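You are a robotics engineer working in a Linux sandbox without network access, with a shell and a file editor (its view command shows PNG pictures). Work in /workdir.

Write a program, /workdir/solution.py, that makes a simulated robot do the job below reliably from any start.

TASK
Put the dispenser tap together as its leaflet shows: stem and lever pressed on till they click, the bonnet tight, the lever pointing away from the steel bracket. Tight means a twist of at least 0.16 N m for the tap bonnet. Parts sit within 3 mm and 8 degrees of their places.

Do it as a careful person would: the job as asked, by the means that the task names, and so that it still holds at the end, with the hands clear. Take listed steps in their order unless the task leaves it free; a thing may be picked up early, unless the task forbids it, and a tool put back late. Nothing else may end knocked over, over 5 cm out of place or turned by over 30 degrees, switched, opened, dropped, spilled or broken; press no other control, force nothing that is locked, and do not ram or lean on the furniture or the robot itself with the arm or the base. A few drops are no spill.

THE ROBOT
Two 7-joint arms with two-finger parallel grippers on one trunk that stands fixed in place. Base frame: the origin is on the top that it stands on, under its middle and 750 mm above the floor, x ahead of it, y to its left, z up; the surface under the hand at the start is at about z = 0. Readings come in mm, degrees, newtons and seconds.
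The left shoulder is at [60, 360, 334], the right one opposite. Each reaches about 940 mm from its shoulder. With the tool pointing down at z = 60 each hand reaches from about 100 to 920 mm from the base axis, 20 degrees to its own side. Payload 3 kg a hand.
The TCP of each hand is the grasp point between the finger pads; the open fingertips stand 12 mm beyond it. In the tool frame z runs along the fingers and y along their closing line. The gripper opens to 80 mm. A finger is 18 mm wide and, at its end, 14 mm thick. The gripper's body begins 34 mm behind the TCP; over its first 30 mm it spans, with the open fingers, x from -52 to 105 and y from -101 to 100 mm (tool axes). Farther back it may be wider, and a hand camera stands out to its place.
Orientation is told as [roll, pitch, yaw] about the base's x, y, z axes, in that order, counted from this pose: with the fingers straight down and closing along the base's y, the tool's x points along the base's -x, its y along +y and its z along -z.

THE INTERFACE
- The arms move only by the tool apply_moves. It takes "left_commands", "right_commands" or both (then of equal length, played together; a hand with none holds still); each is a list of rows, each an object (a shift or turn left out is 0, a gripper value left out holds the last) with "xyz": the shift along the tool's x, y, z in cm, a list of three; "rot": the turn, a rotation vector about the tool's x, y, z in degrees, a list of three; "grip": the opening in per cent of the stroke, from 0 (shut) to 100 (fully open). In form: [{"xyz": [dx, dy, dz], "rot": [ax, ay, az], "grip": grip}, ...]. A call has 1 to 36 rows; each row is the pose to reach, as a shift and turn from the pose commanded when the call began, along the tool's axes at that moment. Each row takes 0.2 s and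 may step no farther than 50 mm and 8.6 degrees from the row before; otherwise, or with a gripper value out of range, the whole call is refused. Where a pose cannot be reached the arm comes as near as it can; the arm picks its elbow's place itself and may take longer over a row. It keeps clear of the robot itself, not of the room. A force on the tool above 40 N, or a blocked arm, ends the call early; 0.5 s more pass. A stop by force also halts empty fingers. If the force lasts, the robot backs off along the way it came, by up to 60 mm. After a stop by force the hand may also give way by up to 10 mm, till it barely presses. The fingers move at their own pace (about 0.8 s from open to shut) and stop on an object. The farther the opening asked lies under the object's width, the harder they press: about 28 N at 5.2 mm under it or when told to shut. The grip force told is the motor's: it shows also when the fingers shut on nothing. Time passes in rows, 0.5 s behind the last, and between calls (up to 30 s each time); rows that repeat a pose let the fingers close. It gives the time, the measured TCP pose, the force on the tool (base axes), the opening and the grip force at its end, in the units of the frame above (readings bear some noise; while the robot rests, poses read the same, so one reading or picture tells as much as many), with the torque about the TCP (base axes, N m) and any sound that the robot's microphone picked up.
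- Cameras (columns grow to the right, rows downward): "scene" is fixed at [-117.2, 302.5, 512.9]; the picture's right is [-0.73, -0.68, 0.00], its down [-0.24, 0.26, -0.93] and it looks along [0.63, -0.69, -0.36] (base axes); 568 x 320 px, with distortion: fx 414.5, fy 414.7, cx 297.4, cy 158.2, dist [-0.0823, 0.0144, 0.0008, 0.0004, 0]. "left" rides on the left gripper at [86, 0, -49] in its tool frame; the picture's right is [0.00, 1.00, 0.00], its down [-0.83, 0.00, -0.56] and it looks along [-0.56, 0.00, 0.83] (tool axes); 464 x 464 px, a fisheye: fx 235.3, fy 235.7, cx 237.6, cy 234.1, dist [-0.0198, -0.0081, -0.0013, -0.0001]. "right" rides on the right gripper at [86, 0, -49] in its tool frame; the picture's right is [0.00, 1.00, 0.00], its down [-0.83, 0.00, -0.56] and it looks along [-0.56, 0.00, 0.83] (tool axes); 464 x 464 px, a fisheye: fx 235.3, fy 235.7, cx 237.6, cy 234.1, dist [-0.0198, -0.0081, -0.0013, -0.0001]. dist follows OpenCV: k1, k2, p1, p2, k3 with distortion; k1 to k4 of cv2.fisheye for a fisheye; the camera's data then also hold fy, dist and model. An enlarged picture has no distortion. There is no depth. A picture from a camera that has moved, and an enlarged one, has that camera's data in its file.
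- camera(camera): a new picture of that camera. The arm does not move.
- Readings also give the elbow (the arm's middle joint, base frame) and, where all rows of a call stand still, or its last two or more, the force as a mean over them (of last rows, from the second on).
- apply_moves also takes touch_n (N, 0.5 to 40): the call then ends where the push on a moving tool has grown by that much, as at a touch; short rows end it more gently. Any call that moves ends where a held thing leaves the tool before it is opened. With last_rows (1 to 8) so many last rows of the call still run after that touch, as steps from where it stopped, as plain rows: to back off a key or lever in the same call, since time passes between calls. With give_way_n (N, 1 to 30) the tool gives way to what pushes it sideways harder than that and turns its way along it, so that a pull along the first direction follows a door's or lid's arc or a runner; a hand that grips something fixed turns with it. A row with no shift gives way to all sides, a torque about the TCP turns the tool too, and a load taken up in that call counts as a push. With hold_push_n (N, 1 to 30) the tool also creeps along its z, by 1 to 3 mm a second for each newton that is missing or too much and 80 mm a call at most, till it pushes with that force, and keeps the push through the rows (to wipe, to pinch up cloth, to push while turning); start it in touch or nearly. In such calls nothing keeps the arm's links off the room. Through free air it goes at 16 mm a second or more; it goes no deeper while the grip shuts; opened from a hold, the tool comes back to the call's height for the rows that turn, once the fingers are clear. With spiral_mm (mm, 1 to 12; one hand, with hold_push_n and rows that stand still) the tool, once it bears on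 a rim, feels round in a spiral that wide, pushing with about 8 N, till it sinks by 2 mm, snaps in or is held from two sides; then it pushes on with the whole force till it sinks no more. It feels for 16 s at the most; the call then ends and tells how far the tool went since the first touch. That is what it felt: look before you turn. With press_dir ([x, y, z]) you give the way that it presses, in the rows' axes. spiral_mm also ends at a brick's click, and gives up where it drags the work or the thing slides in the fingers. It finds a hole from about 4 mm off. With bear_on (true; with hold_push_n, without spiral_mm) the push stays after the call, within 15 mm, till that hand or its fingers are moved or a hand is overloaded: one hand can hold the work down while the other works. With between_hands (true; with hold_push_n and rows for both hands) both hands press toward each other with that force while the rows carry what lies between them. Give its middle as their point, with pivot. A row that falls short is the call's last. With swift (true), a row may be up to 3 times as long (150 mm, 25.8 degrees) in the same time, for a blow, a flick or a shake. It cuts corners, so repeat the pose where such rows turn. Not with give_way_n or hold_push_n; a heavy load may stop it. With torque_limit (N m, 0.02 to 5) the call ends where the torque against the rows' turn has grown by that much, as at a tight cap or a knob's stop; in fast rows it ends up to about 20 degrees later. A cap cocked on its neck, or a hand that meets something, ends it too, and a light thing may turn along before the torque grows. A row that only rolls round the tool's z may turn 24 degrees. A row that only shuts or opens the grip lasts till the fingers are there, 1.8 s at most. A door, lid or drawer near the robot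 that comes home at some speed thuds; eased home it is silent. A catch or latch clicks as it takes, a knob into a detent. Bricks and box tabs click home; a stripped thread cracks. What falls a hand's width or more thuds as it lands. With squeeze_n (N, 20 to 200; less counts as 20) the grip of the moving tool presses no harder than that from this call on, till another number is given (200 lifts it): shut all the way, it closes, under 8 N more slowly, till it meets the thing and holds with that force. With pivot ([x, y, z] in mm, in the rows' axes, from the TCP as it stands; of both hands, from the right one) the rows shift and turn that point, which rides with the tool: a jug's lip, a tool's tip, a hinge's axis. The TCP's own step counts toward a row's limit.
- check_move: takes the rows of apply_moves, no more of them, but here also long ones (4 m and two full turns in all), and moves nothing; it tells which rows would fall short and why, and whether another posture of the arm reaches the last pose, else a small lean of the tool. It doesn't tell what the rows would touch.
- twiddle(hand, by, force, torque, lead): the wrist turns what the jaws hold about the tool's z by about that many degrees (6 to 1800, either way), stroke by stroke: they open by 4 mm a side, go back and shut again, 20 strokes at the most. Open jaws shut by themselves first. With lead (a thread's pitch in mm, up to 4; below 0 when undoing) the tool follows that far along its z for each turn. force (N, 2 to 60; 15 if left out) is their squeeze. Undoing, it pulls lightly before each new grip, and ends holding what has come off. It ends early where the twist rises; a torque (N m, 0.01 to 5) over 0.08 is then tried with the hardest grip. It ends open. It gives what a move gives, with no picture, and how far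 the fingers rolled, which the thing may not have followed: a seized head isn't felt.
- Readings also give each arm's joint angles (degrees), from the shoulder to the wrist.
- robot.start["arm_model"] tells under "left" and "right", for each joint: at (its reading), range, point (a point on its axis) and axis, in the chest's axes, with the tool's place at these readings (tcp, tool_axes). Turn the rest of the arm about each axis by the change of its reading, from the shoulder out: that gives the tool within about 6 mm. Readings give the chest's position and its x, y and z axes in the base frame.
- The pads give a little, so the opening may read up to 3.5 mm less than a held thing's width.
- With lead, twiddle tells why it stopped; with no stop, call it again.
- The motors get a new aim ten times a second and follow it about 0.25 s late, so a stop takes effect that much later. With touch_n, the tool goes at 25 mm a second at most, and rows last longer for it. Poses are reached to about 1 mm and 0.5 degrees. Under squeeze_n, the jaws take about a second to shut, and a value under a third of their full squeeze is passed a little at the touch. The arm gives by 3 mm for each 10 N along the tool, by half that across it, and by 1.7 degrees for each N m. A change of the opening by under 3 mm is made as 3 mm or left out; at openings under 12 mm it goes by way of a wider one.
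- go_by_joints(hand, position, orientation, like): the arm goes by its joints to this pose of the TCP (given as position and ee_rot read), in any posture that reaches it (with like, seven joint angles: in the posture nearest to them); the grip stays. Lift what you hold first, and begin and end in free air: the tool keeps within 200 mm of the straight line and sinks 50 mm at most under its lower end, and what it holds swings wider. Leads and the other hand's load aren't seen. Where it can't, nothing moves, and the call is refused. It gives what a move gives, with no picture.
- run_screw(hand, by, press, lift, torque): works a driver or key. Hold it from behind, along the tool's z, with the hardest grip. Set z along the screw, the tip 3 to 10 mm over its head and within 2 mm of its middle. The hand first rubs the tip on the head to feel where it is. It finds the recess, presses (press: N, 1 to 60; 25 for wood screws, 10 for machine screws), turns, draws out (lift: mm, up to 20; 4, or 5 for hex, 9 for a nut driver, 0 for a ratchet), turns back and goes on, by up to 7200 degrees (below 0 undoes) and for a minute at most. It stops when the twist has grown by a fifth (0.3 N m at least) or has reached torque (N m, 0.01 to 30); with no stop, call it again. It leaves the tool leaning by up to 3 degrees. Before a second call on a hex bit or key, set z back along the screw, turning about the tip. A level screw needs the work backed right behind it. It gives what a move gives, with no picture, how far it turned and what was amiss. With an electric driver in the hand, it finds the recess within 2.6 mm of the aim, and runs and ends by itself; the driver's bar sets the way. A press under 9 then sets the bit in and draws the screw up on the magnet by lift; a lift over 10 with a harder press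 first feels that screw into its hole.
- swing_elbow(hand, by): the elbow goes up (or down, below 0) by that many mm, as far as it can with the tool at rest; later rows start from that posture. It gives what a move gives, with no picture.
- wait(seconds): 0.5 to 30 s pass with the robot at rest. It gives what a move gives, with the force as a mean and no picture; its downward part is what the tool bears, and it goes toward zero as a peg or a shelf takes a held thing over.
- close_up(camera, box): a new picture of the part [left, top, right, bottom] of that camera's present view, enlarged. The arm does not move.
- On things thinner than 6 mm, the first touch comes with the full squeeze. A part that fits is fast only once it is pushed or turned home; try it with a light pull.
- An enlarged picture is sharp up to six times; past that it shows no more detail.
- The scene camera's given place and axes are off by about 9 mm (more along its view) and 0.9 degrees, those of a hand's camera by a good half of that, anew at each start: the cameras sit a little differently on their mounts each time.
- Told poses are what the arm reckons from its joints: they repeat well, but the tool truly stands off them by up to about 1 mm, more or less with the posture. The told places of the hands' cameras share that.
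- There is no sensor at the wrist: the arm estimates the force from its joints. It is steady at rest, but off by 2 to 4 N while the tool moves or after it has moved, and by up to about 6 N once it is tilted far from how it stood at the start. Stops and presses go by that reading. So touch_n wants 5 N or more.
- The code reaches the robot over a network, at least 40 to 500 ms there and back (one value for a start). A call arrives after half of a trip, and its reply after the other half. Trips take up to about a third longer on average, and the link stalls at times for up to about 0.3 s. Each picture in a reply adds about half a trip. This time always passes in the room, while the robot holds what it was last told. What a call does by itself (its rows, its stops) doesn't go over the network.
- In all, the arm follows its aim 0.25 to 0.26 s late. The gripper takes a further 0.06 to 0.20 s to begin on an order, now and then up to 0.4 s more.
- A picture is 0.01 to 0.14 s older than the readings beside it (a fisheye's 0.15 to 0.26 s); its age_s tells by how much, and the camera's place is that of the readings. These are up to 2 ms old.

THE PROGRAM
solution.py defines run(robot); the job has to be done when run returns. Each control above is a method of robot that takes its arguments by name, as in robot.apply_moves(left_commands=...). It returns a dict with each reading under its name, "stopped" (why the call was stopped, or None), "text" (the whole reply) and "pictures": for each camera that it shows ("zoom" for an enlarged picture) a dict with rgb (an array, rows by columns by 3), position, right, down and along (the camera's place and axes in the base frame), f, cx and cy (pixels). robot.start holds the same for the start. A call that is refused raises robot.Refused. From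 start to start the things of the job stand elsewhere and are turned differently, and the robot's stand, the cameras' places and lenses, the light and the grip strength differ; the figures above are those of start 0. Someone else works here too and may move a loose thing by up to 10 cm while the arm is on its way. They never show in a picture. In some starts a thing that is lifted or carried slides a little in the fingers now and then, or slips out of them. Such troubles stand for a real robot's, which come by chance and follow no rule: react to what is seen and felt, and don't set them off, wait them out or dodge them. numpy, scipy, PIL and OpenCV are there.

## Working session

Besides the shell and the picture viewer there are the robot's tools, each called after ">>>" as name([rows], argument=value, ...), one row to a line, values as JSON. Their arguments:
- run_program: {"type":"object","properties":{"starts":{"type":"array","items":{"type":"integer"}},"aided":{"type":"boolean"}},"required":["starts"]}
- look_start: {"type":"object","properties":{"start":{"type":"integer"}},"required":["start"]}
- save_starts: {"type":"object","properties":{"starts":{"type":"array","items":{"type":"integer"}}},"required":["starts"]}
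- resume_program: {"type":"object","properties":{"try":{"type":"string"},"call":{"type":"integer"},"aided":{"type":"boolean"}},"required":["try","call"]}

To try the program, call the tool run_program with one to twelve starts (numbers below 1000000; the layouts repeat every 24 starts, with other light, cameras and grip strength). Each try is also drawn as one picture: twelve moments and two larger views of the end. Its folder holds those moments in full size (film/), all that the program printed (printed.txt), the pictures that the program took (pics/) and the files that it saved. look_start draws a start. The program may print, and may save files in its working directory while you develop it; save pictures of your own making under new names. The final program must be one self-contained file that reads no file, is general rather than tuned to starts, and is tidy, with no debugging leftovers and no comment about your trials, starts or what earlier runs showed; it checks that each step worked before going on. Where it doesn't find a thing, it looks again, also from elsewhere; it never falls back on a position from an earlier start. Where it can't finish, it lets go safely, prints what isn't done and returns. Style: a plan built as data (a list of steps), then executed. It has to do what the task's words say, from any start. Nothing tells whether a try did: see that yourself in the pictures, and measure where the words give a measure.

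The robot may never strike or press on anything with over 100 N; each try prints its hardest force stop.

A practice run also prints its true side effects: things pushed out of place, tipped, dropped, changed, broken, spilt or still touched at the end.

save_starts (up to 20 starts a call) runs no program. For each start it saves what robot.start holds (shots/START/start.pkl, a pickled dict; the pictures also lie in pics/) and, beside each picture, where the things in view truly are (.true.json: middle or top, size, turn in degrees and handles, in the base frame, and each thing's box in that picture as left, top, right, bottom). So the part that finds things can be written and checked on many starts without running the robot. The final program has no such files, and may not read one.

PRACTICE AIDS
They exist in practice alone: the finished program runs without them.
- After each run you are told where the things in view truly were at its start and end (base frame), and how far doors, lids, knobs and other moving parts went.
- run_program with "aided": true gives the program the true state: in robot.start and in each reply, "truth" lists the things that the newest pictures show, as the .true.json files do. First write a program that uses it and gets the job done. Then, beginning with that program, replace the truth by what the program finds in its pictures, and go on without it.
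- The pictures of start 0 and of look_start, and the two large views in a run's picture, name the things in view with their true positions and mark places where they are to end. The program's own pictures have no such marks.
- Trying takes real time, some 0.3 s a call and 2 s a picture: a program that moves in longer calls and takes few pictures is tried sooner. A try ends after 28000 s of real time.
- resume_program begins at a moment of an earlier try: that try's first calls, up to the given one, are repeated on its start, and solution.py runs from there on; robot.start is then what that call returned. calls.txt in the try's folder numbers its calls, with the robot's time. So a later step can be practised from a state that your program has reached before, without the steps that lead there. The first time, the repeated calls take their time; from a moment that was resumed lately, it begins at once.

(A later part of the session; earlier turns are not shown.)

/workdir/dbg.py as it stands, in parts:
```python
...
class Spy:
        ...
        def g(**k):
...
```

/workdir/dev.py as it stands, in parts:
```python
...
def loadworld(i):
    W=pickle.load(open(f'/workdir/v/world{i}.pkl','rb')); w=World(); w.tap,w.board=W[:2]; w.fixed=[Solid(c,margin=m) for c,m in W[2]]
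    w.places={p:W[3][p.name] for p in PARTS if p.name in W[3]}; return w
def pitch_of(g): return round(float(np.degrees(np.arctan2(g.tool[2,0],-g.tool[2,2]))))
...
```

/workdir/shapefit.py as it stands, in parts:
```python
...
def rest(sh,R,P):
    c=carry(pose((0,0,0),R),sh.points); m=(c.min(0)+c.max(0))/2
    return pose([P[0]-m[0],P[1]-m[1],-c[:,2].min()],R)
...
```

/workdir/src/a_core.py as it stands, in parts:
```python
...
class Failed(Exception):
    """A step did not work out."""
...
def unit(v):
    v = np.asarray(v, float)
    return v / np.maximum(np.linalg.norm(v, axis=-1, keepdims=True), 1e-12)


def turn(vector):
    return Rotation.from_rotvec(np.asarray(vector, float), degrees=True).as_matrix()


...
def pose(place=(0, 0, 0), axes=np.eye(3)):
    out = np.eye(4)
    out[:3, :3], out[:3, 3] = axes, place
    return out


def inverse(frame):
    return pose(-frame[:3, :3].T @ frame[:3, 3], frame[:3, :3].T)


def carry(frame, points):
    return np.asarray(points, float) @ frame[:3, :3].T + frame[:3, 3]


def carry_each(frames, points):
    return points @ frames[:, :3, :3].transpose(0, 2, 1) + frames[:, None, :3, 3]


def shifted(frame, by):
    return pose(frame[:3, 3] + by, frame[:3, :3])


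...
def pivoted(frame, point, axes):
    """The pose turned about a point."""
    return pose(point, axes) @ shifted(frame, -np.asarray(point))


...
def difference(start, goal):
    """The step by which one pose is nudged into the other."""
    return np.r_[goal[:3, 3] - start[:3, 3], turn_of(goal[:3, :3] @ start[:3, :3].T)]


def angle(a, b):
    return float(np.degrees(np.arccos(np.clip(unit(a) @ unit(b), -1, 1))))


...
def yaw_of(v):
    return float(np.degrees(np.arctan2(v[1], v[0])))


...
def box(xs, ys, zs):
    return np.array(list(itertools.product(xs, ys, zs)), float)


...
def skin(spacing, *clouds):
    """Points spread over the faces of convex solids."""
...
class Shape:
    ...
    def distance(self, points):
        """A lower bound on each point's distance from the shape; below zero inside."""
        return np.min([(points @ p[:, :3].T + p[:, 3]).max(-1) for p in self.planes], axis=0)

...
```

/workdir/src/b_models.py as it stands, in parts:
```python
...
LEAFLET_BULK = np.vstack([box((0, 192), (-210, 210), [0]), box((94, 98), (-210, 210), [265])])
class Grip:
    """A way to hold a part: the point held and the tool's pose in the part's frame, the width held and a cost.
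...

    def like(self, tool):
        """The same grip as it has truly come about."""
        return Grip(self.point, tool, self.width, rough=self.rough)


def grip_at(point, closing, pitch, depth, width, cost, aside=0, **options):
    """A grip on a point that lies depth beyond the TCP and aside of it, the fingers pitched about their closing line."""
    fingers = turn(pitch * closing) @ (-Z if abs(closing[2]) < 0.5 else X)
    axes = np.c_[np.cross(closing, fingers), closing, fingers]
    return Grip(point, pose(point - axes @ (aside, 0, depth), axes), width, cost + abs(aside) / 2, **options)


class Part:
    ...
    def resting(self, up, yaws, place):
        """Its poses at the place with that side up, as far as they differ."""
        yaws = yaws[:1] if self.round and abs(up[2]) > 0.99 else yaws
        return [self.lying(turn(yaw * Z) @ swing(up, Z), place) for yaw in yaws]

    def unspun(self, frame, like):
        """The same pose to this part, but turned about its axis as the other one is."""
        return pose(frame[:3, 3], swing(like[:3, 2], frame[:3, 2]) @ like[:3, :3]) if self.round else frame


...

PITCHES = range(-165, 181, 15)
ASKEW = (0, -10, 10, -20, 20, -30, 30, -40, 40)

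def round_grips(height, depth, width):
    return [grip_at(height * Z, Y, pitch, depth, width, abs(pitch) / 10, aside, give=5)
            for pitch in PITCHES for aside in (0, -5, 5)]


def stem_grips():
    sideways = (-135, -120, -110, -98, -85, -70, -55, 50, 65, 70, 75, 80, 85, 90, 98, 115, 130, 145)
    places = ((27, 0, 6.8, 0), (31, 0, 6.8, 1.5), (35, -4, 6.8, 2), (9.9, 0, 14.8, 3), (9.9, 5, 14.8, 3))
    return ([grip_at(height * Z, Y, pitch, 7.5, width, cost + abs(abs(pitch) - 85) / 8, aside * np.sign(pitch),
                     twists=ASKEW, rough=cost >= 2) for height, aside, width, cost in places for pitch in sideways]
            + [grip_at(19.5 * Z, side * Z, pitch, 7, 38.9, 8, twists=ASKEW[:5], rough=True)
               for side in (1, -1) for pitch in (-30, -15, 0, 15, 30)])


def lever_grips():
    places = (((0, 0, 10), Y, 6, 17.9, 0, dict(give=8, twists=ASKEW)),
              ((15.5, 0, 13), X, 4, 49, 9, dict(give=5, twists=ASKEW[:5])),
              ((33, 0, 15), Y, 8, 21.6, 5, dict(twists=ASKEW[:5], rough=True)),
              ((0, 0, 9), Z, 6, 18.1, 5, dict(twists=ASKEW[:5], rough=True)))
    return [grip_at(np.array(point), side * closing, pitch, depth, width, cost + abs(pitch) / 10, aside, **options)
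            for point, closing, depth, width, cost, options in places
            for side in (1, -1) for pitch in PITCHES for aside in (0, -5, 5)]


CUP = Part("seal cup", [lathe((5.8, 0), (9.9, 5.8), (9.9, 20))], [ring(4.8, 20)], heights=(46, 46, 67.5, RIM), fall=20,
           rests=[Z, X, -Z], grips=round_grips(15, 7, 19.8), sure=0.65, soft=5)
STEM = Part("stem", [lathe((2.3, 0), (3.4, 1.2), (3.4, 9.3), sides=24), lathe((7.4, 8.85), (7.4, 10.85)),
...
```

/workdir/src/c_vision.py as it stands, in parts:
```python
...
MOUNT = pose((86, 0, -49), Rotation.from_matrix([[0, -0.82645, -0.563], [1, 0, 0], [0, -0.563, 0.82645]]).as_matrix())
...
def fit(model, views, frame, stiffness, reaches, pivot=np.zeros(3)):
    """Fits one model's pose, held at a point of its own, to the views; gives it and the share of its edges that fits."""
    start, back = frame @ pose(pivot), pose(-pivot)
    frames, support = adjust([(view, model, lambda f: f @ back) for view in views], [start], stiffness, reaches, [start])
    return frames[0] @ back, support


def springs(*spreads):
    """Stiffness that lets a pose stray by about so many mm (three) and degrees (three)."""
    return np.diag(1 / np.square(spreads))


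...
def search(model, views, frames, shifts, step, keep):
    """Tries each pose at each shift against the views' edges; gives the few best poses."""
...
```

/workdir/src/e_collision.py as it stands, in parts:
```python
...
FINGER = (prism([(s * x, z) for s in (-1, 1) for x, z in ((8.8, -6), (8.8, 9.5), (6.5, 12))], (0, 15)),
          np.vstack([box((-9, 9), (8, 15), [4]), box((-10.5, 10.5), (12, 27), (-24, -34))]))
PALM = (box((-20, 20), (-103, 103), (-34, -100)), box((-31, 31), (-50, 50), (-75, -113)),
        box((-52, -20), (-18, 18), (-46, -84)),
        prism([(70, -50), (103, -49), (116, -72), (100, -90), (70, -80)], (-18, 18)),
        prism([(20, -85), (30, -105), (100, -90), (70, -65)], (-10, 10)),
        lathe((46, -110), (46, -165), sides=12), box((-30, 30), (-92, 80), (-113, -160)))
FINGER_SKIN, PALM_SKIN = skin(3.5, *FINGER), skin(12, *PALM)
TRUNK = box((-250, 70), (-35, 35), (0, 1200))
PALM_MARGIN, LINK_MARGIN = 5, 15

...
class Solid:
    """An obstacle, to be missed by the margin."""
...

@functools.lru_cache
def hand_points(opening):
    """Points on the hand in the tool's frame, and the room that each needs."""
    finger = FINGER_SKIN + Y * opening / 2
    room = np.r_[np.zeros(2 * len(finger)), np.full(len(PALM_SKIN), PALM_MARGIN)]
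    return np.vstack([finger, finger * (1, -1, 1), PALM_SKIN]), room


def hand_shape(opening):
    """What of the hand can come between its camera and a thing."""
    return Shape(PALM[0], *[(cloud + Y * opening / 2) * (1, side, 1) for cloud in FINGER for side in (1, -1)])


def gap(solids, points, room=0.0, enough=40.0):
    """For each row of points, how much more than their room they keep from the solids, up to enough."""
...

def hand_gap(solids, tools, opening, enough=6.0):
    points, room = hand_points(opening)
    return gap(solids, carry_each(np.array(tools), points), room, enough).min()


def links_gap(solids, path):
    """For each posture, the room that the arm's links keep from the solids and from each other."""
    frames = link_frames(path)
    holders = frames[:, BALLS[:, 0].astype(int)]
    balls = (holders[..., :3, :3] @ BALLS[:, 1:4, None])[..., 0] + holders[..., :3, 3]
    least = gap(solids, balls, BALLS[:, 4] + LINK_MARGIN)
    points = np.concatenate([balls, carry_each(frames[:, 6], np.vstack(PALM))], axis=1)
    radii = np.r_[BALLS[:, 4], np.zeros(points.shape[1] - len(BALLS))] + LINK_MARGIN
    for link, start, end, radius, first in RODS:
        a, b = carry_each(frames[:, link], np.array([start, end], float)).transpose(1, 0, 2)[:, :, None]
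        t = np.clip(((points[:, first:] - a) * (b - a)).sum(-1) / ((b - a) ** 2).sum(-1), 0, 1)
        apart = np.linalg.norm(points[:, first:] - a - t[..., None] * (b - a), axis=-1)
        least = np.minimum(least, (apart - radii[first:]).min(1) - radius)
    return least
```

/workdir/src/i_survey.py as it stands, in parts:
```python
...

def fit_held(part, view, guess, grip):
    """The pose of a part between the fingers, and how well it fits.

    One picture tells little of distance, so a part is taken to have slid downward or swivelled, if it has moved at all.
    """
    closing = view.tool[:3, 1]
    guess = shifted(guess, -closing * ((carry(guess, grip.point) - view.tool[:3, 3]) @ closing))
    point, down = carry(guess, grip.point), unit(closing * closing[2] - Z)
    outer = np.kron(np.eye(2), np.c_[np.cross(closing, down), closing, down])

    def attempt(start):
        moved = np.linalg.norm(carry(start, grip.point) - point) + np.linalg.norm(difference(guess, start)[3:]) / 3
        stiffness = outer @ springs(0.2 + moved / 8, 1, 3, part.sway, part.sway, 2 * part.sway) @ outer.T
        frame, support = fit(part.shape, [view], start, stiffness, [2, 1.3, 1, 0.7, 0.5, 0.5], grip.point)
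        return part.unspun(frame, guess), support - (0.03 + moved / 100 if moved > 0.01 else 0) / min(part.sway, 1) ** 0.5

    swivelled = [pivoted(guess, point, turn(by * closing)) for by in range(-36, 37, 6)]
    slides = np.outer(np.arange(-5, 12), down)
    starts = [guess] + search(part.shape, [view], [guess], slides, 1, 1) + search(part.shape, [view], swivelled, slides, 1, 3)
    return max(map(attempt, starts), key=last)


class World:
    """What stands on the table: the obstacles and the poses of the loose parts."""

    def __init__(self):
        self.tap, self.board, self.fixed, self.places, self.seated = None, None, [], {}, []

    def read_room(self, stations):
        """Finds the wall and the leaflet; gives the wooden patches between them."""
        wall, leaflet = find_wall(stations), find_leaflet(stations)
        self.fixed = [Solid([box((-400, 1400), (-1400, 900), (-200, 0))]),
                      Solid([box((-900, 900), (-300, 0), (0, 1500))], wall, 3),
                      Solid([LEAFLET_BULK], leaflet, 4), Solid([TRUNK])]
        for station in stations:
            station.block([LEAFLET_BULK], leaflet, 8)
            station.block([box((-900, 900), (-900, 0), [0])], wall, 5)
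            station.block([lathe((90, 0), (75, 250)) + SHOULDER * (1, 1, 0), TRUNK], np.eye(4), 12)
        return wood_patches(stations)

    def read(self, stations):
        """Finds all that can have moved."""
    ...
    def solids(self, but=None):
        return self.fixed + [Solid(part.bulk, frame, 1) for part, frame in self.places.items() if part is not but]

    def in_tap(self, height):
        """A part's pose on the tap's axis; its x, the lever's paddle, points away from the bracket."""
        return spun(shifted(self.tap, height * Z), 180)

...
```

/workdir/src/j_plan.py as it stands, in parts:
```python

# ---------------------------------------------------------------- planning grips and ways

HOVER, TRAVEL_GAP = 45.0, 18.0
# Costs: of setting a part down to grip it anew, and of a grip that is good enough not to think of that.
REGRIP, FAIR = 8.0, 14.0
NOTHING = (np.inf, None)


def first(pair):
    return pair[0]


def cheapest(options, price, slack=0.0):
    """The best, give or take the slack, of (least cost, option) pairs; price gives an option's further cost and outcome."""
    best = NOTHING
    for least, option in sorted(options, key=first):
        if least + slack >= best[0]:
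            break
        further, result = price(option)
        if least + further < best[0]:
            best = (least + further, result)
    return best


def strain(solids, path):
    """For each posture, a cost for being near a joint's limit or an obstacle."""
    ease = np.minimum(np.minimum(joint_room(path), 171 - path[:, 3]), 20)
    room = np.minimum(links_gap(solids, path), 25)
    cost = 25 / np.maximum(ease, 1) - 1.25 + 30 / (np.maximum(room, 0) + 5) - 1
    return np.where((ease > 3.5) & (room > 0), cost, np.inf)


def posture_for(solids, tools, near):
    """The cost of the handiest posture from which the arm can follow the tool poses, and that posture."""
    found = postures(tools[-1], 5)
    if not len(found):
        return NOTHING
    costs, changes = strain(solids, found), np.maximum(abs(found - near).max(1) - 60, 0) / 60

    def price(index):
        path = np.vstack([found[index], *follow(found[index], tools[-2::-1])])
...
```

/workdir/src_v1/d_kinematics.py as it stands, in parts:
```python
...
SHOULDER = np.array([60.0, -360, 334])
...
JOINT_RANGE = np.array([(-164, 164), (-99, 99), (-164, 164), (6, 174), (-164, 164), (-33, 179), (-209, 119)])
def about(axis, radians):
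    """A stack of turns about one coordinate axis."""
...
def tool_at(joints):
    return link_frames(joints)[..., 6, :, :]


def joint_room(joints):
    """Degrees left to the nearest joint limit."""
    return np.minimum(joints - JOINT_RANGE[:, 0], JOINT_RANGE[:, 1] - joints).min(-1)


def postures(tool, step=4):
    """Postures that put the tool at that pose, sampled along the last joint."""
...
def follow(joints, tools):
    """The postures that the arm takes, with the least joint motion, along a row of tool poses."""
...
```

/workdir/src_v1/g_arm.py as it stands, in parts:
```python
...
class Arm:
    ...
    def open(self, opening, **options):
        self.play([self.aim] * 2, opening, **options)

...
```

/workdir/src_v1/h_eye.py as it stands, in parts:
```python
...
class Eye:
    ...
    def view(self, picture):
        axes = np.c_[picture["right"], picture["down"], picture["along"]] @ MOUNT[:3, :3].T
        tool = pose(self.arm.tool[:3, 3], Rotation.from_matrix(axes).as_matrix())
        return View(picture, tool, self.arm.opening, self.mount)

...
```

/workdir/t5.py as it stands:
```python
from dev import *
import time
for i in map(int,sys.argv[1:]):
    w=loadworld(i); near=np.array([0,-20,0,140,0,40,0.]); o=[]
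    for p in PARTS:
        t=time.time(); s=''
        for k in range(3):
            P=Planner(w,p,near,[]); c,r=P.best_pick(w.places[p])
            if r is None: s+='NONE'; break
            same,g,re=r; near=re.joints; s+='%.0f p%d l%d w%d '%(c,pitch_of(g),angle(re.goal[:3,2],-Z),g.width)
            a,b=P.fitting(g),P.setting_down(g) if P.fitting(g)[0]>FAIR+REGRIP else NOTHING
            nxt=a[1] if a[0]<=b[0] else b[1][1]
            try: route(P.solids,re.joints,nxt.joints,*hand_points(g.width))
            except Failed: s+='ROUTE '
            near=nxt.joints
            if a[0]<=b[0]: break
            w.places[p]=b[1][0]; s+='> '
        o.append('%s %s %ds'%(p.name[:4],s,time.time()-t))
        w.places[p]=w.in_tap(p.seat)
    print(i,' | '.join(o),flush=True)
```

View /workdir/v/m1.png

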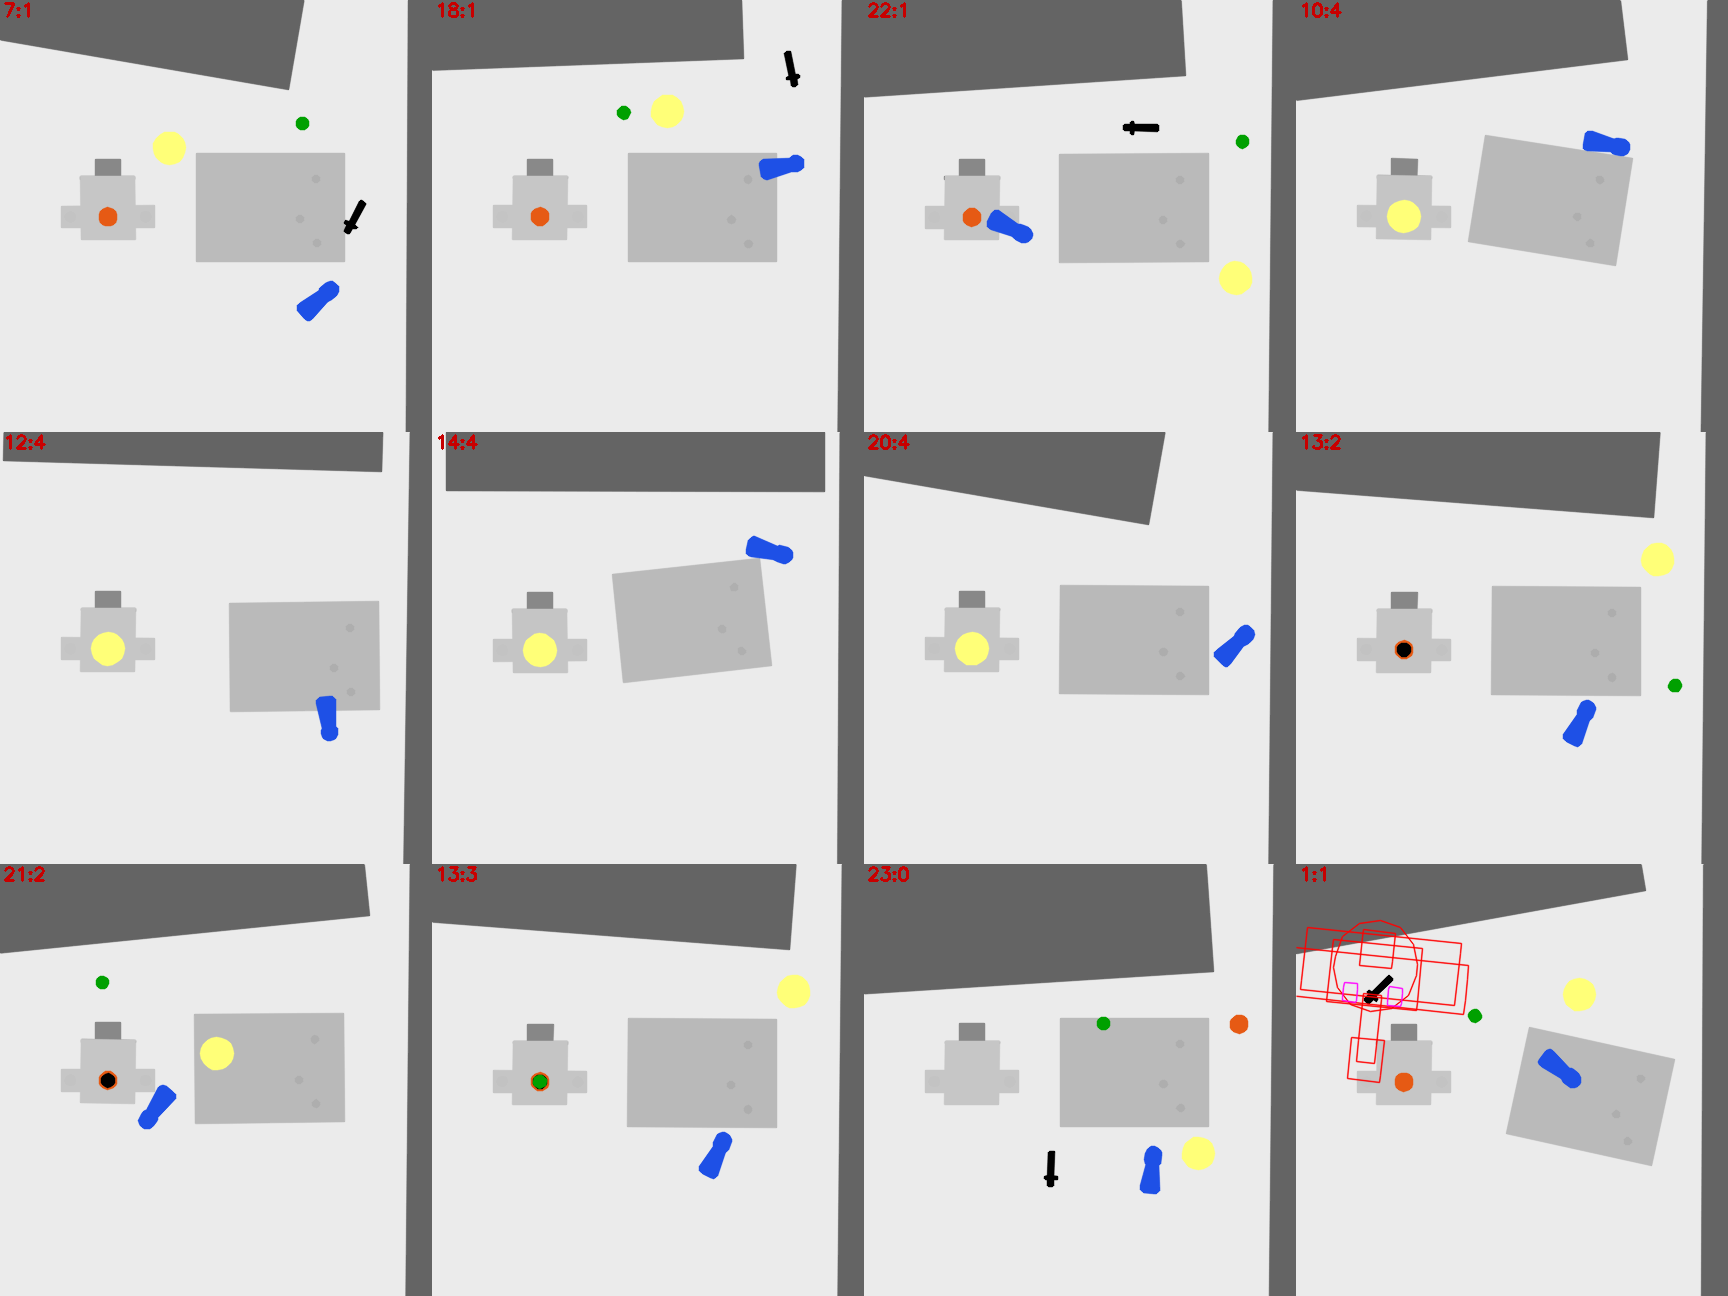

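```bash
cd /workdir; python3 - <<'E'
s=open('src/b_models.py').read()
s=s.replace("PITCHES = range(-165, 181, 15)","PITCHES = range(-175, 181, 5)")
s=s.replace('''    return Grip(point, pose(point - axes @ (aside, 0, depth), axes), width, cost + abs(aside) / 2, **options)''',
'''    cost += abs(aside) / 2 + (pitch % 15 > 0)
    return Grip(point, pose(point - axes @ (aside, 0, depth), axes), width, cost, **options)''')
a=s.index('def stem_grips'); b=s.index('def lever_grips')
s=s[:a]+'''def stem_grips():
    places = ((27, 6.8, 0), (31, 6.8, 1.5), (37, 6.8, 3), (9.9, 14.8, 5))
    return ([grip_at(height * Z, Y, pitch, 7.5, width, cost + abs(abs(pitch) - 85) / 8, twists=ASKEW, rough=cost > 2)
             for height, width, cost in places for pitch in PITCHES]
            + [grip_at(19.5 * Z, side * Z, pitch, 7, 38.9, 8, twists=ASKEW[:5], rough=True)
               for side in (1, -1) for pitch in range(-30, 31, 5)])


'''+s[b:]
s=s.replace('''def round_grips(height, depth, width):
    return [grip_at(height * Z, Y, pitch, depth, width, abs(pitch) / 10, aside, give=5)''','''def round_grips(height, depth, width, **options):
    return [grip_at(height * Z, Y, pitch, depth, width, abs(pitch) / 10, aside, give=5, **options)''')
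s=s.replace("grips=round_grips(15, 7, 19.8), sure=0.65, soft=5)","grips=round_grips(15, 7, 19.8) + round_grips(8, 7, 19.8, rough=True),\n           sure=0.65, soft=5)")
open('src/b_models.py','w').write(s)

s=open('src/e_collision.py').read()
s=s.replace("FINGER_SKIN, PALM_SKIN = skin(3.5, *FINGER), skin(12, *PALM)\n","")
s=s.replace("PALM_MARGIN, LINK_MARGIN = 5, 15","PALM_MARGIN, LINK_MARGIN, SLIT = 3, 15, 0.4")
a=s.index('@functools.lru_cache'); b=s.index('def hand_shape')
s=s[:a]+'''class Hand:
    """Points on the hand in the tool's frame, as close together as asked, and the room that each needs."""

    def __init__(self, finger_spacing, palm_spacing):
        finger, palm = skin(finger_spacing, *FINGER), skin(palm_spacing, *PALM)
        self.shut = np.vstack([finger, finger * (1, -1, 1), palm])
        self.spread = np.outer(np.repeat([0.5, -0.5, 0], [len(finger), len(finger), len(palm)]), Y)
        self.room = np.repeat([0.0, PALM_MARGIN], [2 * len(finger), len(palm)])

    def gaps(self, solids, tools, openings, enough):
        """For each tool pose, the room that the hand keeps from the solids at that opening."""
        points = self.shut + np.reshape(openings, (-1, 1, 1)) * self.spread
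        return gap(solids, carry_each(np.array(tools), points), self.room, enough)


HAND_CORNERS, COARSE_HAND, FINE_HAND = Hand(500, 500), Hand(8, 20), Hand(3.5, 10)


'''+s[b:]
a=s.index('def hand_gap'); b=s.index('def links_gap')
s=s[:a]+s[b:]
open('src/e_collision.py','w').write(s)

s=open('src/i_survey.py').read()
s=s.replace("wall, 3),","wall, 1.5),").replace("Solid([LEAFLET_BULK], leaflet, 4)","Solid([LEAFLET_BULK], leaflet, 3)")
a=s.index('def fit_held'); b=s.index('class World')
s=s[:a]+'''def fit_held(part, view, guess, grip, lifted):
    """The pose of a part between the fingers, and how well it fits.

    One picture tells little of distance. So, if it has moved at all, a lifted part is taken to have slid downward,
    and one that still lies on the table along it; either may have swivelled.
    """
    closing = view.tool[:3, 1]
    guess = shifted(guess, -closing * ((carry(guess, grip.point) - view.tool[:3, 3]) @ closing))
    point, down = carry(guess, grip.point), unit(closing * closing[2] - Z)
    way = down if lifted else np.cross(closing, down)
    outer = np.kron(np.eye(2), np.c_[np.cross(closing, way), closing, way])

    def attempt(start):
        moved = np.linalg.norm(carry(start, grip.point) - point) + np.linalg.norm(difference(guess, start)[3:]) / 3
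        stiffness = outer @ springs(0.2 + moved / 8, 1, 3, part.sway, part.sway, part.sway) @ outer.T
        frame, support = fit(part.shape, [view], start, stiffness, [2, 1.3, 1, 0.7, 0.5, 0.5], grip.point)
        return part.unspun(frame, guess), support - (0.03 + moved / 100 if moved > 0.01 else 0) / min(part.sway, 1) ** 0.5

    swivels = [turn(by * closing) for by in range(-36, 37, 6)] if lifted or part.round else [turn(by * Z) for by in range(-16, 17, 4)]
    slides = np.outer(np.arange(-8, 12), way)
    starts = [guess] + search(part.shape, [view], [guess], slides, 1, 1)
    starts += search(part.shape, [view], [pivoted(guess, point, axes) for axes in swivels], slides, 1, 3)
    return max(map(attempt, starts), key=last)


'''+s[b:]
open('src/i_survey.py','w').write(s)

open('src/j_plan.py','w').write('''

# ---------------------------------------------------------------- planning grips and ways

HOVER, TRAVEL_GAP = 45.0, 18.0
# Costs: of setting a part down to grip it anew, and of a plan that is good enough to look no further.
REGRIP, FAIR = 8.0, 14.0
# How far off its middle the hand may take a part, which one finger then sweeps along the table.
SWEEPS = (0, -12, 12, -22, 22)
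NOTHING = (np.inf, None)


def first(pair):
    return pair[0]


def cheapest(options, price, slack=0.0):
    """The best, give or take the slack, of rising (least cost, option) pairs; price gives the further cost and outcome."""
    best = NOTHING
    for least, option in options:
        if least + slack >= best[0]:
            break
        further, result = price(option)
        if least + further < best[0]:
            best = (least + further, result)
    return best


def joint_cost(path, near=None):
    """For each posture, a cost for being near a joint's limit, and far from the other posture."""
    ease = np.minimum(np.minimum(joint_room(path), 171 - path[:, 3]), 20)
    change = 0 if near is None else np.maximum(abs(path - near).max(1) - 60, 0) / 60
    return np.where(ease > 3.5, 25 / np.maximum(ease, 1) - 1.25, np.inf) + change


def room_cost(solids, path):
    room = np.minimum(links_gap(solids, path), 25)
    return np.where(room > 0, 30 / (np.maximum(room, 0) + 5) - 1, np.inf)


def posture_for(solids, tools, near):
    """The cost of the handiest posture from which the arm can follow the tool poses, and that posture."""
    found = postures(tools[-1], 5)
    found = found[joint_cost(found) < np.inf]
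    if not len(found):
        return NOTHING
    costs = joint_cost(found, near) + room_cost(solids, found)

    def price(index):
        path = np.vstack([found[index], *follow(found[index], tools[-2::-1])])
        strain = joint_cost(path) + room_cost(solids, path)
        return strain.max() - strain[0] + max(abs(np.diff(path, axis=0)).max(initial=0) - 8, 0), path[-1]

    return cheapest([(costs[i], i) for i in np.argsort(costs)[:18:3]], price, 0.7)


class Reach:
    """A way for the hand to come down to a pose: against which direction, from which posture and how far open."""

    def __init__(self, goal, up, joints, opening):
        self.goal, self.up, self.joints, self.opening = goal, up, joints, opening

    def above(self, height=HOVER):
        return shifted(self.goal, self.up * height)


def descent(tool, up, heights):
    return [shifted(tool, up * height) for height in heights]


def way_in(solids, tool, ups, width, passing, give):
    """The cost, goal, direction and opening for bringing the hand to the pose, short by up to give where it must be.

    width is the opening on the part, passing the least that gets past it.
    """
    for play in (10, 5):
        opening = min(passing + play, 80)
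        closing = np.linspace(width, opening, int((opening - width) / 24) + 2)
        lifts = np.linspace(0, give, 13)
        lifts = lifts[HAND_CORNERS.gaps(solids, descent(tool, ups[0], lifts), opening, 1) >= SLIT]
        goals = (shifted(tool, ups[0] * lift) for lift in lifts)
        goal = next((g for g in goals if FINE_HAND.gaps(solids, [g], closing, 1).min() >= SLIT), None)
        if goal is None or opening < passing + 4:
            continue
        rooms = [FINE_HAND.gaps(solids, descent(goal, up, (4, 10, 18, 30, HOVER)), opening, 4) for up in ups]
        room, up = max(((r.min() + r[-1] / 4 - 1, up) for r, up in zip(rooms, ups) if r.min() >= SLIT), key=first, default=(-9, None))
        if room > (2 if play > 5 else -9):
            return (10 - play) / 3 + 1.5 * (4 - room) + 2 * (goal - tool)[2, 3] / give, (goal, up, opening)
    return NOTHING


def spins(part, frame):
    """The poses that are the same to a part."""
    if not part.round:
        return frame[None]
    upright = abs(frame[2, 2]) > 0.995
    angles = yaw_of(frame[0 if upright else 2, :3]) + np.arange(0, 360, 7.5 if upright else 15)
    frames = np.tile(frame, (len(angles), 1, 1))
    frames[:, :3, :3] = frame[:3, :3] @ about(2, np.radians(angles))
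    return frames


def holds(frames, grip):
    """Those of a lying part's poses in which the grip comes from above, and a cost for the hand's slant in each."""
    rises = np.clip(frames[:, 2, :3] @ grip.tool[:3, :3], -1, 1)
    lean, skew = np.degrees(np.arccos(-rises[:, 2])), np.degrees(np.arcsin(abs(rises[:, 1])))
    fit_ = (lean < 62) & (skew < 42)
    return frames[fit_], (lean / 20 + skew / 8)[fit_]


def free_places(solids, tap, near):
    """A few places on the bare table with much room round them, each with a cost."""
    places = box(np.arange(240, 521, 20), tap[1, 3] + np.arange(-260, 161, 20), [0])
    room = gap(solids, places[:, None] + 10 * Z, enough=100)
    costs = ((100 - room) / 10 + np.maximum(350 - np.linalg.norm((places - SHOULDER)[:, :2], axis=1), 0) / 25
             + np.linalg.norm(places - near, axis=1) / 200)
    found = []
    for index in np.argsort(costs):
        if room[index] > 40 and len(found) < 3 and all(np.linalg.norm(places[index] - p) > 70 for _, p in found):
            found.append((costs[index] - costs.min(), places[index]))
    return found


class Planner:
    """Plans how to get one part into the tap. Each plan is a cost and an outcome; spoilt tool poses cost more."""

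    def __init__(self, world, part, near, spoilt):
        self.world, self.part, self.near, self.spoilt = world, part, near, spoilt
        self.solids = world.solids(but=part)
        self.fitting, self.setting_down, self.from_rest = map(functools.cache, (self.fitting, self.setting_down, self.from_rest))
        self.rests = [(cost + 3 * rank, rank, frame)
                      for cost, place in free_places(self.solids[1:], world.tap, tool_at(near)[:3, 3])
                      for rank, up in enumerate(part.rests) for frame in part.resting(up, range(0, 360, 30), place)]

    def reach(self, tool, ups, width, passing, give):
        cost, way = way_in(self.solids, tool, ups, width, passing, give)
        if way is None:
            return NOTHING
        goal, up, opening = way
        strain, joints = posture_for(self.solids, descent(goal, up, np.linspace(HOVER, 0, 4)), self.near)
        alike = [np.linalg.norm(difference(goal, other) / (12, 12, 12, 25, 25, 25)) < 1 for other in self.spoilt]
        return cost + strain + 8 * sum(alike), Reach(goal, up, joints, opening)

    def on_table(self, frame, grip, tool, give):
        """The reach for a lying part: from straight above or along the fingers."""
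        ups = [unit(Z - tool[:3, 1] * tool[2, 1]), -tool[:3, 2]]
        ups = ups if angle(*ups) > 8 else ups[:1]
        tools = [t for up in ups for t in descent(tool, up, range(0, 25, 4))]
        local = carry_each(np.array([inverse(t) @ frame for t in tools]), self.part.skin)
        passing = 2 * abs(local[(abs(local[..., 0]) < 11) & (local[..., 2] < 13.5), 1]).max(initial=0)
        return self.reach(tool, ups, grip.width, max(passing, grip.width), give)

    def at_tap(self, tools, width, give):
        """The reach for the handiest of some tool poses over the tap."""
        costs = [joint_cost(postures(tool, 8), self.near).min(initial=np.inf) for tool in tools]
        return cheapest([(costs[i], i) for i in np.argsort(costs)],
                        lambda i: shifted_cost(self.reach(tools[i], [Z], width, width, give), -costs[i]), 3)

    def fitting(self, grip):
        """The reach that puts the part, held in that grip, into the tap."""
        tools = spins(self.part, self.world.in_tap(self.part.landing))[::2] @ grip.tool
        if grip.rough or angle(tools[0][:3, 2], -Z) > 100 or abs(tools[0][2, 1]) > 0.7:
            return NOTHING
        low_camera = max(45 - carry(tools[0], MOUNT[:3, 3])[2] + tools[0][2, 3], 0) / 10
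        return shifted_cost(self.at_tap(tools, grip.width, max(self.part.fall, 0.1)), low_camera)

    def from_rest(self, index):
        """The cost of going on from one of the places of rest."""
        _, rank, frame = self.rests[index]
        return min(self.pick(frame, self.fitting, FAIR)[0], 30 + 10 * rank)

    def setting_down(self, grip):
        """The pose in which to lay the part down from that grip, and the reach for it."""
        def price(option):
            index, frame = option
            cost, reach = self.on_table(frame, grip, frame @ grip.tool, 3)
            return NOTHING if cost == np.inf else (cost + self.from_rest(index), (frame, reach))

        options = [(REGRIP + cost + slant, (index, same)) for index, (cost, _, frame) in enumerate(self.rests)
                   for same, slant in zip(*holds(spins(self.part, frame)[::2], grip))]
        return cheapest(sorted(options, key=first), price, FAIR)

    def candidates(self, frame, grips, sweeps, limit):
        """The ways to grip a lying part that the hand may have room for, the cheapest first."""
        frames, rows = spins(self.part, frame), []
        for grip in grips:
            sames, slants = holds(frames, grip)
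            for twist, sweep in itertools.product(grip.twists, sweeps) if len(sames) else ():
                points, tools = carry_each(sames, grip.point[None])[:, 0], sames @ grip.tool
                axes = about(2, np.radians(twist))
                tools[:, :3, :3], tools[:, :3, 3] = axes @ tools[:, :3, :3], points + (tools[:, :3, 3] - points) @ axes.T
                tools[:, :3, 3] += sweep * tools[:, :3, 1]
                costs = grip.cost + slants + abs(twist) / 6 + (4 + abs(sweep) / 4 if sweep else 0)
                rows += [(cost, (same, grip, tool, sweep)) for cost, same, tool in zip(costs, sames, tools)
                         if cost < limit and (not sweep or abs(tool[2, 1]) < 0.06)]
        rows.sort(key=first)
        for start in range(0, len(rows), 200):
            some = rows[start:start + 200]
            for hand in (HAND_CORNERS, COARSE_HAND):
                tools = [shifted(tool, grip.give * Z) for _, (_, grip, tool, _) in some]
                openings = [grip.width + 2 * abs(sweep) + 5 for _, (_, grip, _, sweep) in some]
                some = list(itertools.compress(some, hand.gaps(self.solids, tools, openings, 1) >= SLIT)) if some else []
            yield from some

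    def pick(self, frame, onward, limit=np.inf):
        """The part's pose, the grip and the reach for picking it up; onward plans the grip's use."""
        direct, known = onward == self.fitting, {}

        def price(option):
            same, grip, tool, sweep = option
            swept = carry(same, self.part.skin) + np.linspace(2 * Z, 2 * Z + sweep * tool[:3, 1], 5)[1:, None]
            if known.get(grip) == np.inf or sweep and gap(self.solids, swept, enough=1).min() < 0:
                return NOTHING
            cost, reach = self.on_table(same, grip, tool, grip.give)
            if cost < np.inf:
                known[grip] = onward(grip)[0]
            return cost + known.get(grip, 0), (same, grip.like(grip.tool, rough=True) if sweep else grip, reach)

        grips = [grip for grip in self.part.grips if not (direct and grip.rough)]
        on_bare_table = carry(frame, self.part.skin)[:, 2].min() < 1.5 and carry(frame, self.part.middle)[2] < 13
        sweeps = SWEEPS if on_bare_table and not direct else SWEEPS[:1]
        return cheapest(self.candidates(frame, grips, sweeps, limit), price, 4 if direct else FAIR + REGRIP)

    def best_pick(self, frame):
        direct = self.pick(frame, self.fitting)
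        return direct if direct[0] < FAIR + REGRIP else min(direct, self.pick(frame, self.setting_down), key=first)


def shifted_cost(plan, by):
    return plan[0] + by, plan[1]


def route(solids, start, goal, opening, load):
    """Postures that lead from one to the other while the arm, and the points of its load, keep clear."""
    def gaps(path):
        tools = tool_at(path)
        least = np.minimum(links_gap(solids, path) + 10, COARSE_HAND.gaps(solids, tools, opening, TRAVEL_GAP))
        return np.minimum(least, gap(solids, carry_each(tools, load), enough=TRAVEL_GAP)) if len(load) else least

    def farthest(a, b):
        """The last posture on the way from a to b up to which all is clear."""
        path = np.linspace(a, b, int(abs(b - a).max() / 2.5) + 2)
        needed = np.minimum((slack + 0.25 * abs(path[:, None] - ends).max(2)).min(1), TRAVEL_GAP)
        for k in range(1, len(path), 8):
            blocked = np.flatnonzero(gaps(path[k:k + 8]) < needed[k:k + 8])
            if len(blocked):
                return path[k + blocked[0] - 1]
        return b

    def grow(tree, target):
        way = min(tree, key=lambda way: np.linalg.norm((way[-1] - target) * (1, 1, 1, 1, 0.6, 0.6, 0.4)))
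        reached = farthest(way[-1], target)
        if reached is not target:
            reached = way[-1] + 0.8 * (reached - way[-1])
        tree.append(way + [reached])
        return tree[-1]

    ends = np.array([start, goal])
    slack = np.minimum(gaps(ends) - 1.5, 8)
    chance, trees = np.random.default_rng(0), ([[start]], [[goal]])
    ways = [start], grow(trees[1], start)
    for count in range(1500):
        if ways[0][-1] is ways[1][-1]:
            way, steps = ways[0] + ways[1][-2::-1], [start]
            while steps[-1] is not goal:
                after = next(i for i, posture in enumerate(way) if posture is steps[-1]) + 1
                steps.append(next((p for p in way[:after:-1] if farthest(steps[-1], p) is p), way[after]))
            return steps[1:]
        side = count % 2
        via = ends[side] + chance.uniform() ** 2 * (ends[1 - side] - ends[side]) + chance.normal(0, min(10 + count / 6, 60), 7)
        way = grow(trees[side], np.clip(via, JOINT_RANGE[:, 0] + 6, JOINT_RANGE[:, 1] - 6))
        ways = (way, grow(trees[1 - side], way[-1]))[::1 - 2 * side]
    raise Failed("there is no clear way for the arm")
''')
s=open('src/b_models.py').read()
s=s.replace('''    def like(self, tool):
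        """The same grip as it has truly come about."""
        return Grip(self.point, tool, self.width, rough=self.rough)''','''    def like(self, tool, rough=False):
        """The same grip as it has truly come about."""
        return Grip(self.point, tool, self.width, give=self.give, rough=self.rough or rough)''')
open('src/b_models.py','w').write(s)
s=open('t5.py').read()
s=s.replace("try: route(P.solids,re.joints,nxt.joints,*hand_points(g.width))\n","try: t1=time.time(); s+='r%d/%d '%(len(route(P.solids,re.joints,nxt.joints,g.width,carry(inverse(g.tool),p.skin))),time.time()-t1)\n")
s=s.replace("s+='%.0f p%d l%d w%d '%(c,pitch_of(g),angle(re.goal[:3,2],-Z),g.width)","s+='%.0f p%d l%d w%d/%d '%(c,pitch_of(g),angle(re.goal[:3,2],-Z),g.width,re.opening)")
open('t5.py','w').write(s)
s=open('dev.py').read()
s=s.replace("w.fixed=[Solid(c,margin=m) for c,m in W[2]]","w.fixed=[Solid(c,margin={3:1.5,4:3}.get(m,m) if W[2][2][1]==4 else m) for c,m in W[2]]")
open('dev.py','w').write(s)
E
export OMP_NUM_THREADS=1; (timeout 560 python3 t5.py $(seq 0 11) > v/a.txt 2>&1) & (timeout 560 python3 t5.py $(seq 12 23) > v/b.txt 2>&1); wait; cat v/a.txt v/b.txt
```

```text
0 seal 8 p15 l14 w19/29 r5/0  8s | stem 29 p-105 l6 w6/24 r2/0 > 6 p85 l13 w6/16 r2/0  3s | spri 6 p5 l4 w14/24 r3/0  0s | bonn 6 p0 l0 w36/46 r1/0  0s | leve 9 p15 l6 w17/27 r1/0  1s
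1 seal 8 p15 l14 w19/29 r2/0  6s | stem 30 p-90 l8 w6/44 r3/0 > 7 p85 l13 w6/16 r2/0  4s | spri 5 p15 l14 w14/24 r2/0  1s | bonn 5 p0 l0 w36/46 r2/0  0s | leve 7 p30 l7 w17/27 r2/0  0s
2 seal 10 p45 l44 w19/29 r1/0  1s | stem 29 p115 l16 w6/33 r5/0 > 4 p85 l13 w6/16 r2/0  4s | spri 8 p10 l9 w14/24 r3/0  14s | bonn 12 p35 l35 w36/46 r4/3  8s | leve 12 p45 l23 w17/36 r2/0  0s
3 seal 9 p30 l30 w19/29 r3/0  3s | stem 13 p90 l8 w6/20 r5/1  3s | spri 7 p10 l9 w14/24 r4/1  3s | bonn 6 p0 l0 w36/46 r2/0  0s | leve 21 p-15 l11 w17/31 r2/0  0s
4 seal 6 p15 l14 w19/29 r2/0  1s | stem 60 p125 l26 w14/34 r4/0 > 37 p-100 l1 w6/24 r4/0 > 10 p75 l23 w6/20 r3/1  28s | spri 6 p15 l15 w14/24 r2/0  3s | bonn 10 p-10 l10 w36/46 r5/0  3s | leve 19 p35 l13 w17/38 r3/0  3s
5 seal 8 p15 l15 w19/29 r2/0  8s | stem 6 p85 l13 w6/20 r1/0  0s | spri 4 p15 l14 w14/24 r2/0  2s | bonn 9 p30 l29 w36/46 r3/0  3s | leve 13 p5 l16 w17/52 r2/0  0s
6 seal 7 p15 l15 w19/29 r1/0  5s | stem 8 p90 l8 w6/16 r3/0  1s | spri 6 p15 l14 w14/24 r2/0  1s | bonn 6 p5 l4 w36/46 r2/0  1s | leve 7 p30 l8 w17/27 r1/0  0s
7 seal 6 p15 l15 w19/29 r1/0  2s | stem NONE 1s | spri 5 p0 l0 w14/24 r1/0  0s | bonn 6 p30 l30 w36/46 r3/0  0s | leve 8 p15 l6 w17/27 r1/0  0s
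8 seal 9 p30 l29 w19/29 r3/0  3s | stem 10 p75 l23 w6/25 r3/1  2s | spri 6 p-5 l4 w14/24 r2/0  0s | bonn 6 p0 l0 w36/46 r2/0  0s | leve 7 p15 l6 w17/27 r2/0  0s
9 seal 7 p15 l14 w19/29 r1/0  5s | stem 26 p-90 l8 w6/24 r2/0 > 8 p85 l13 w6/20 r2/0  4s | spri 6 p15 l14 w14/24 r1/0  4s | bonn 7 p15 l14 w36/46 r2/0  2s | leve 9 p30 l17 w17/27 r1/0  0s
10 seal 11 p-15 l14 w19/29 r3/0  2s | stem 9 p85 l13 w6/16 r4/0  1s | spri 6 p15 l15 w14/24 r2/0  2s | bonn 7 p15 l15 w36/46 r3/0  2s | leve NONE 1s
11 seal 9 p15 l15 w19/29 r3/0  13s | stem 22 p-90 l8 w6/16 r3/0 > 8 p85 l13 w6/16 r3/0  8s | spri 10 p30 l29 w14/24 r2/0  0s | bonn 8 p10 l10 w36/46 r2/0  1s | leve 7 p20 l2 w17/27 r1/0  0s
12 seal 5 p15 l15 w19/29 r2/0  1s | stem 26 p-95 l3 w6/38 r2/0 > 8 p85 l13 w6/20 r3/1  6s | spri 6 p15 l14 w14/24 r2/0  1s | bonn 7 p15 l20 w36/46 r2/0  0s | leve 38 p15 l12 w17/80 r3/0 > 5 p15 l36 w17/27 r2/0  2s
13 seal 9 p15 l15 w19/29 r2/0  10s | stem 53 p110 l11 w14/24 r3/0 > 30 p-100 l1 w6/24 r2/0 > 11 p80 l18 w6/16 r2/1  30s | spri 14 p-25 l24 w14/24 r4/0  1s | bonn NONE 0s | leve 17 p15 l6 w17/29 r2/0  4s
14 seal 13 p-15 l15 w19/29 r1/0  1s | stem 12 p85 l13 w6/39 r3/0  3s | spri 7 p5 l5 w14/24 r3/0  5s | bonn 7 p-15 l15 w36/46 r2/0  5s | leve NONE 1s
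15 seal 6 p15 l15 w19/29 r1/0  3s | stem 11 p85 l13 w6/11 r2/0  1s | spri 6 p5 l4 w14/24 r3/0  0s | bonn 9 p-15 l14 w36/46 r1/0  0s | leve 15 p10 l11 w17/42 r4/0  5s
16 seal 7 p15 l14 w19/29 r2/0  5s | stem 6 p75 l23 w6/16 r3/0  0s | spri 6 p0 l0 w14/24 r4/2  2s | bonn 8 p-10 l10 w36/46 r2/0  4s | leve 6 p15 l6 w17/27 r1/0  0s
17 seal 7 p15 l15 w19/29 r1/0  3s | stem 6 p85 l13 w6/16 r2/0  0s | spri 6 p5 l5 w14/24 r2/0  1s | bonn 5 p5 l5 w36/46 r2/0  0s | leve 13 p-15 l12 w17/27 r1/0  1s
18 seal 6 p15 l15 w19/29 r3/0  2s | stem NONE 1s | spri 6 p5 l4 w14/19 r1/0  0s | bonn 5 p5 l4 w36/46 r3/0  1s | leve 8 p-15 l12 w17/27 r1/0  0s
19 seal 10 p15 l14 w19/29 r2/0  12s | stem 33 p105 l6 w6/16 r4/0 > 10 p85 l13 w6/20 r3/0  19s | spri 6 p10 l10 w14/24 r3/0  4s | bonn 6 p10 l10 w36/46 r2/0  2s | leve 26 p-5 l26 w17/42 r1/0  3s
20 seal 6 p15 l14 w19/29 r2/0  1s | stem 31 p90 l8 w14/34 r5/5 > 7 p85 l13 w6/16 r3/0  7s | spri 4 p15 l14 w14/24 r2/0  0s | bonn 7 p15 l15 w36/46 r2/0  4s | leve 22 p-5 l26 w17/60 r2/0  0s
21 seal 8 p15 l15 w19/29 r3/0  8s | stem 28 p-90 l8 w6/44 r3/0 > 9 p75 l23 w6/16 r3/1  6s | spri 9 p5 l5 w14/24 r2/0  0s | bonn 5 p5 l4 w36/46 r2/0  1s | leve 12 p30 l8 w17/43 r3/0  0s
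22 seal 7 p10 l10 w19/29 r3/0  2s | stem NONE 1s | spri 14 p-30 l29 w14/24 r4/2  2s | bonn 12 p-25 l24 w36/46 r4/5  5s | leve 11 p30 l8 w17/42 r4/1  2s
23 seal 41 p-15 l14 w19/68 ROUTE > 9 p30 l29 w19/29 r2/0  23s | stem 12 p85 l13 w6/16 r3/1  4s | spri 7 p5 l5 w14/24 r2/0  2s | bonn 12 p-15 l15 w36/46 r1/0  0s | leve 11 p30 l8 w17/35 r3/0  1s
```

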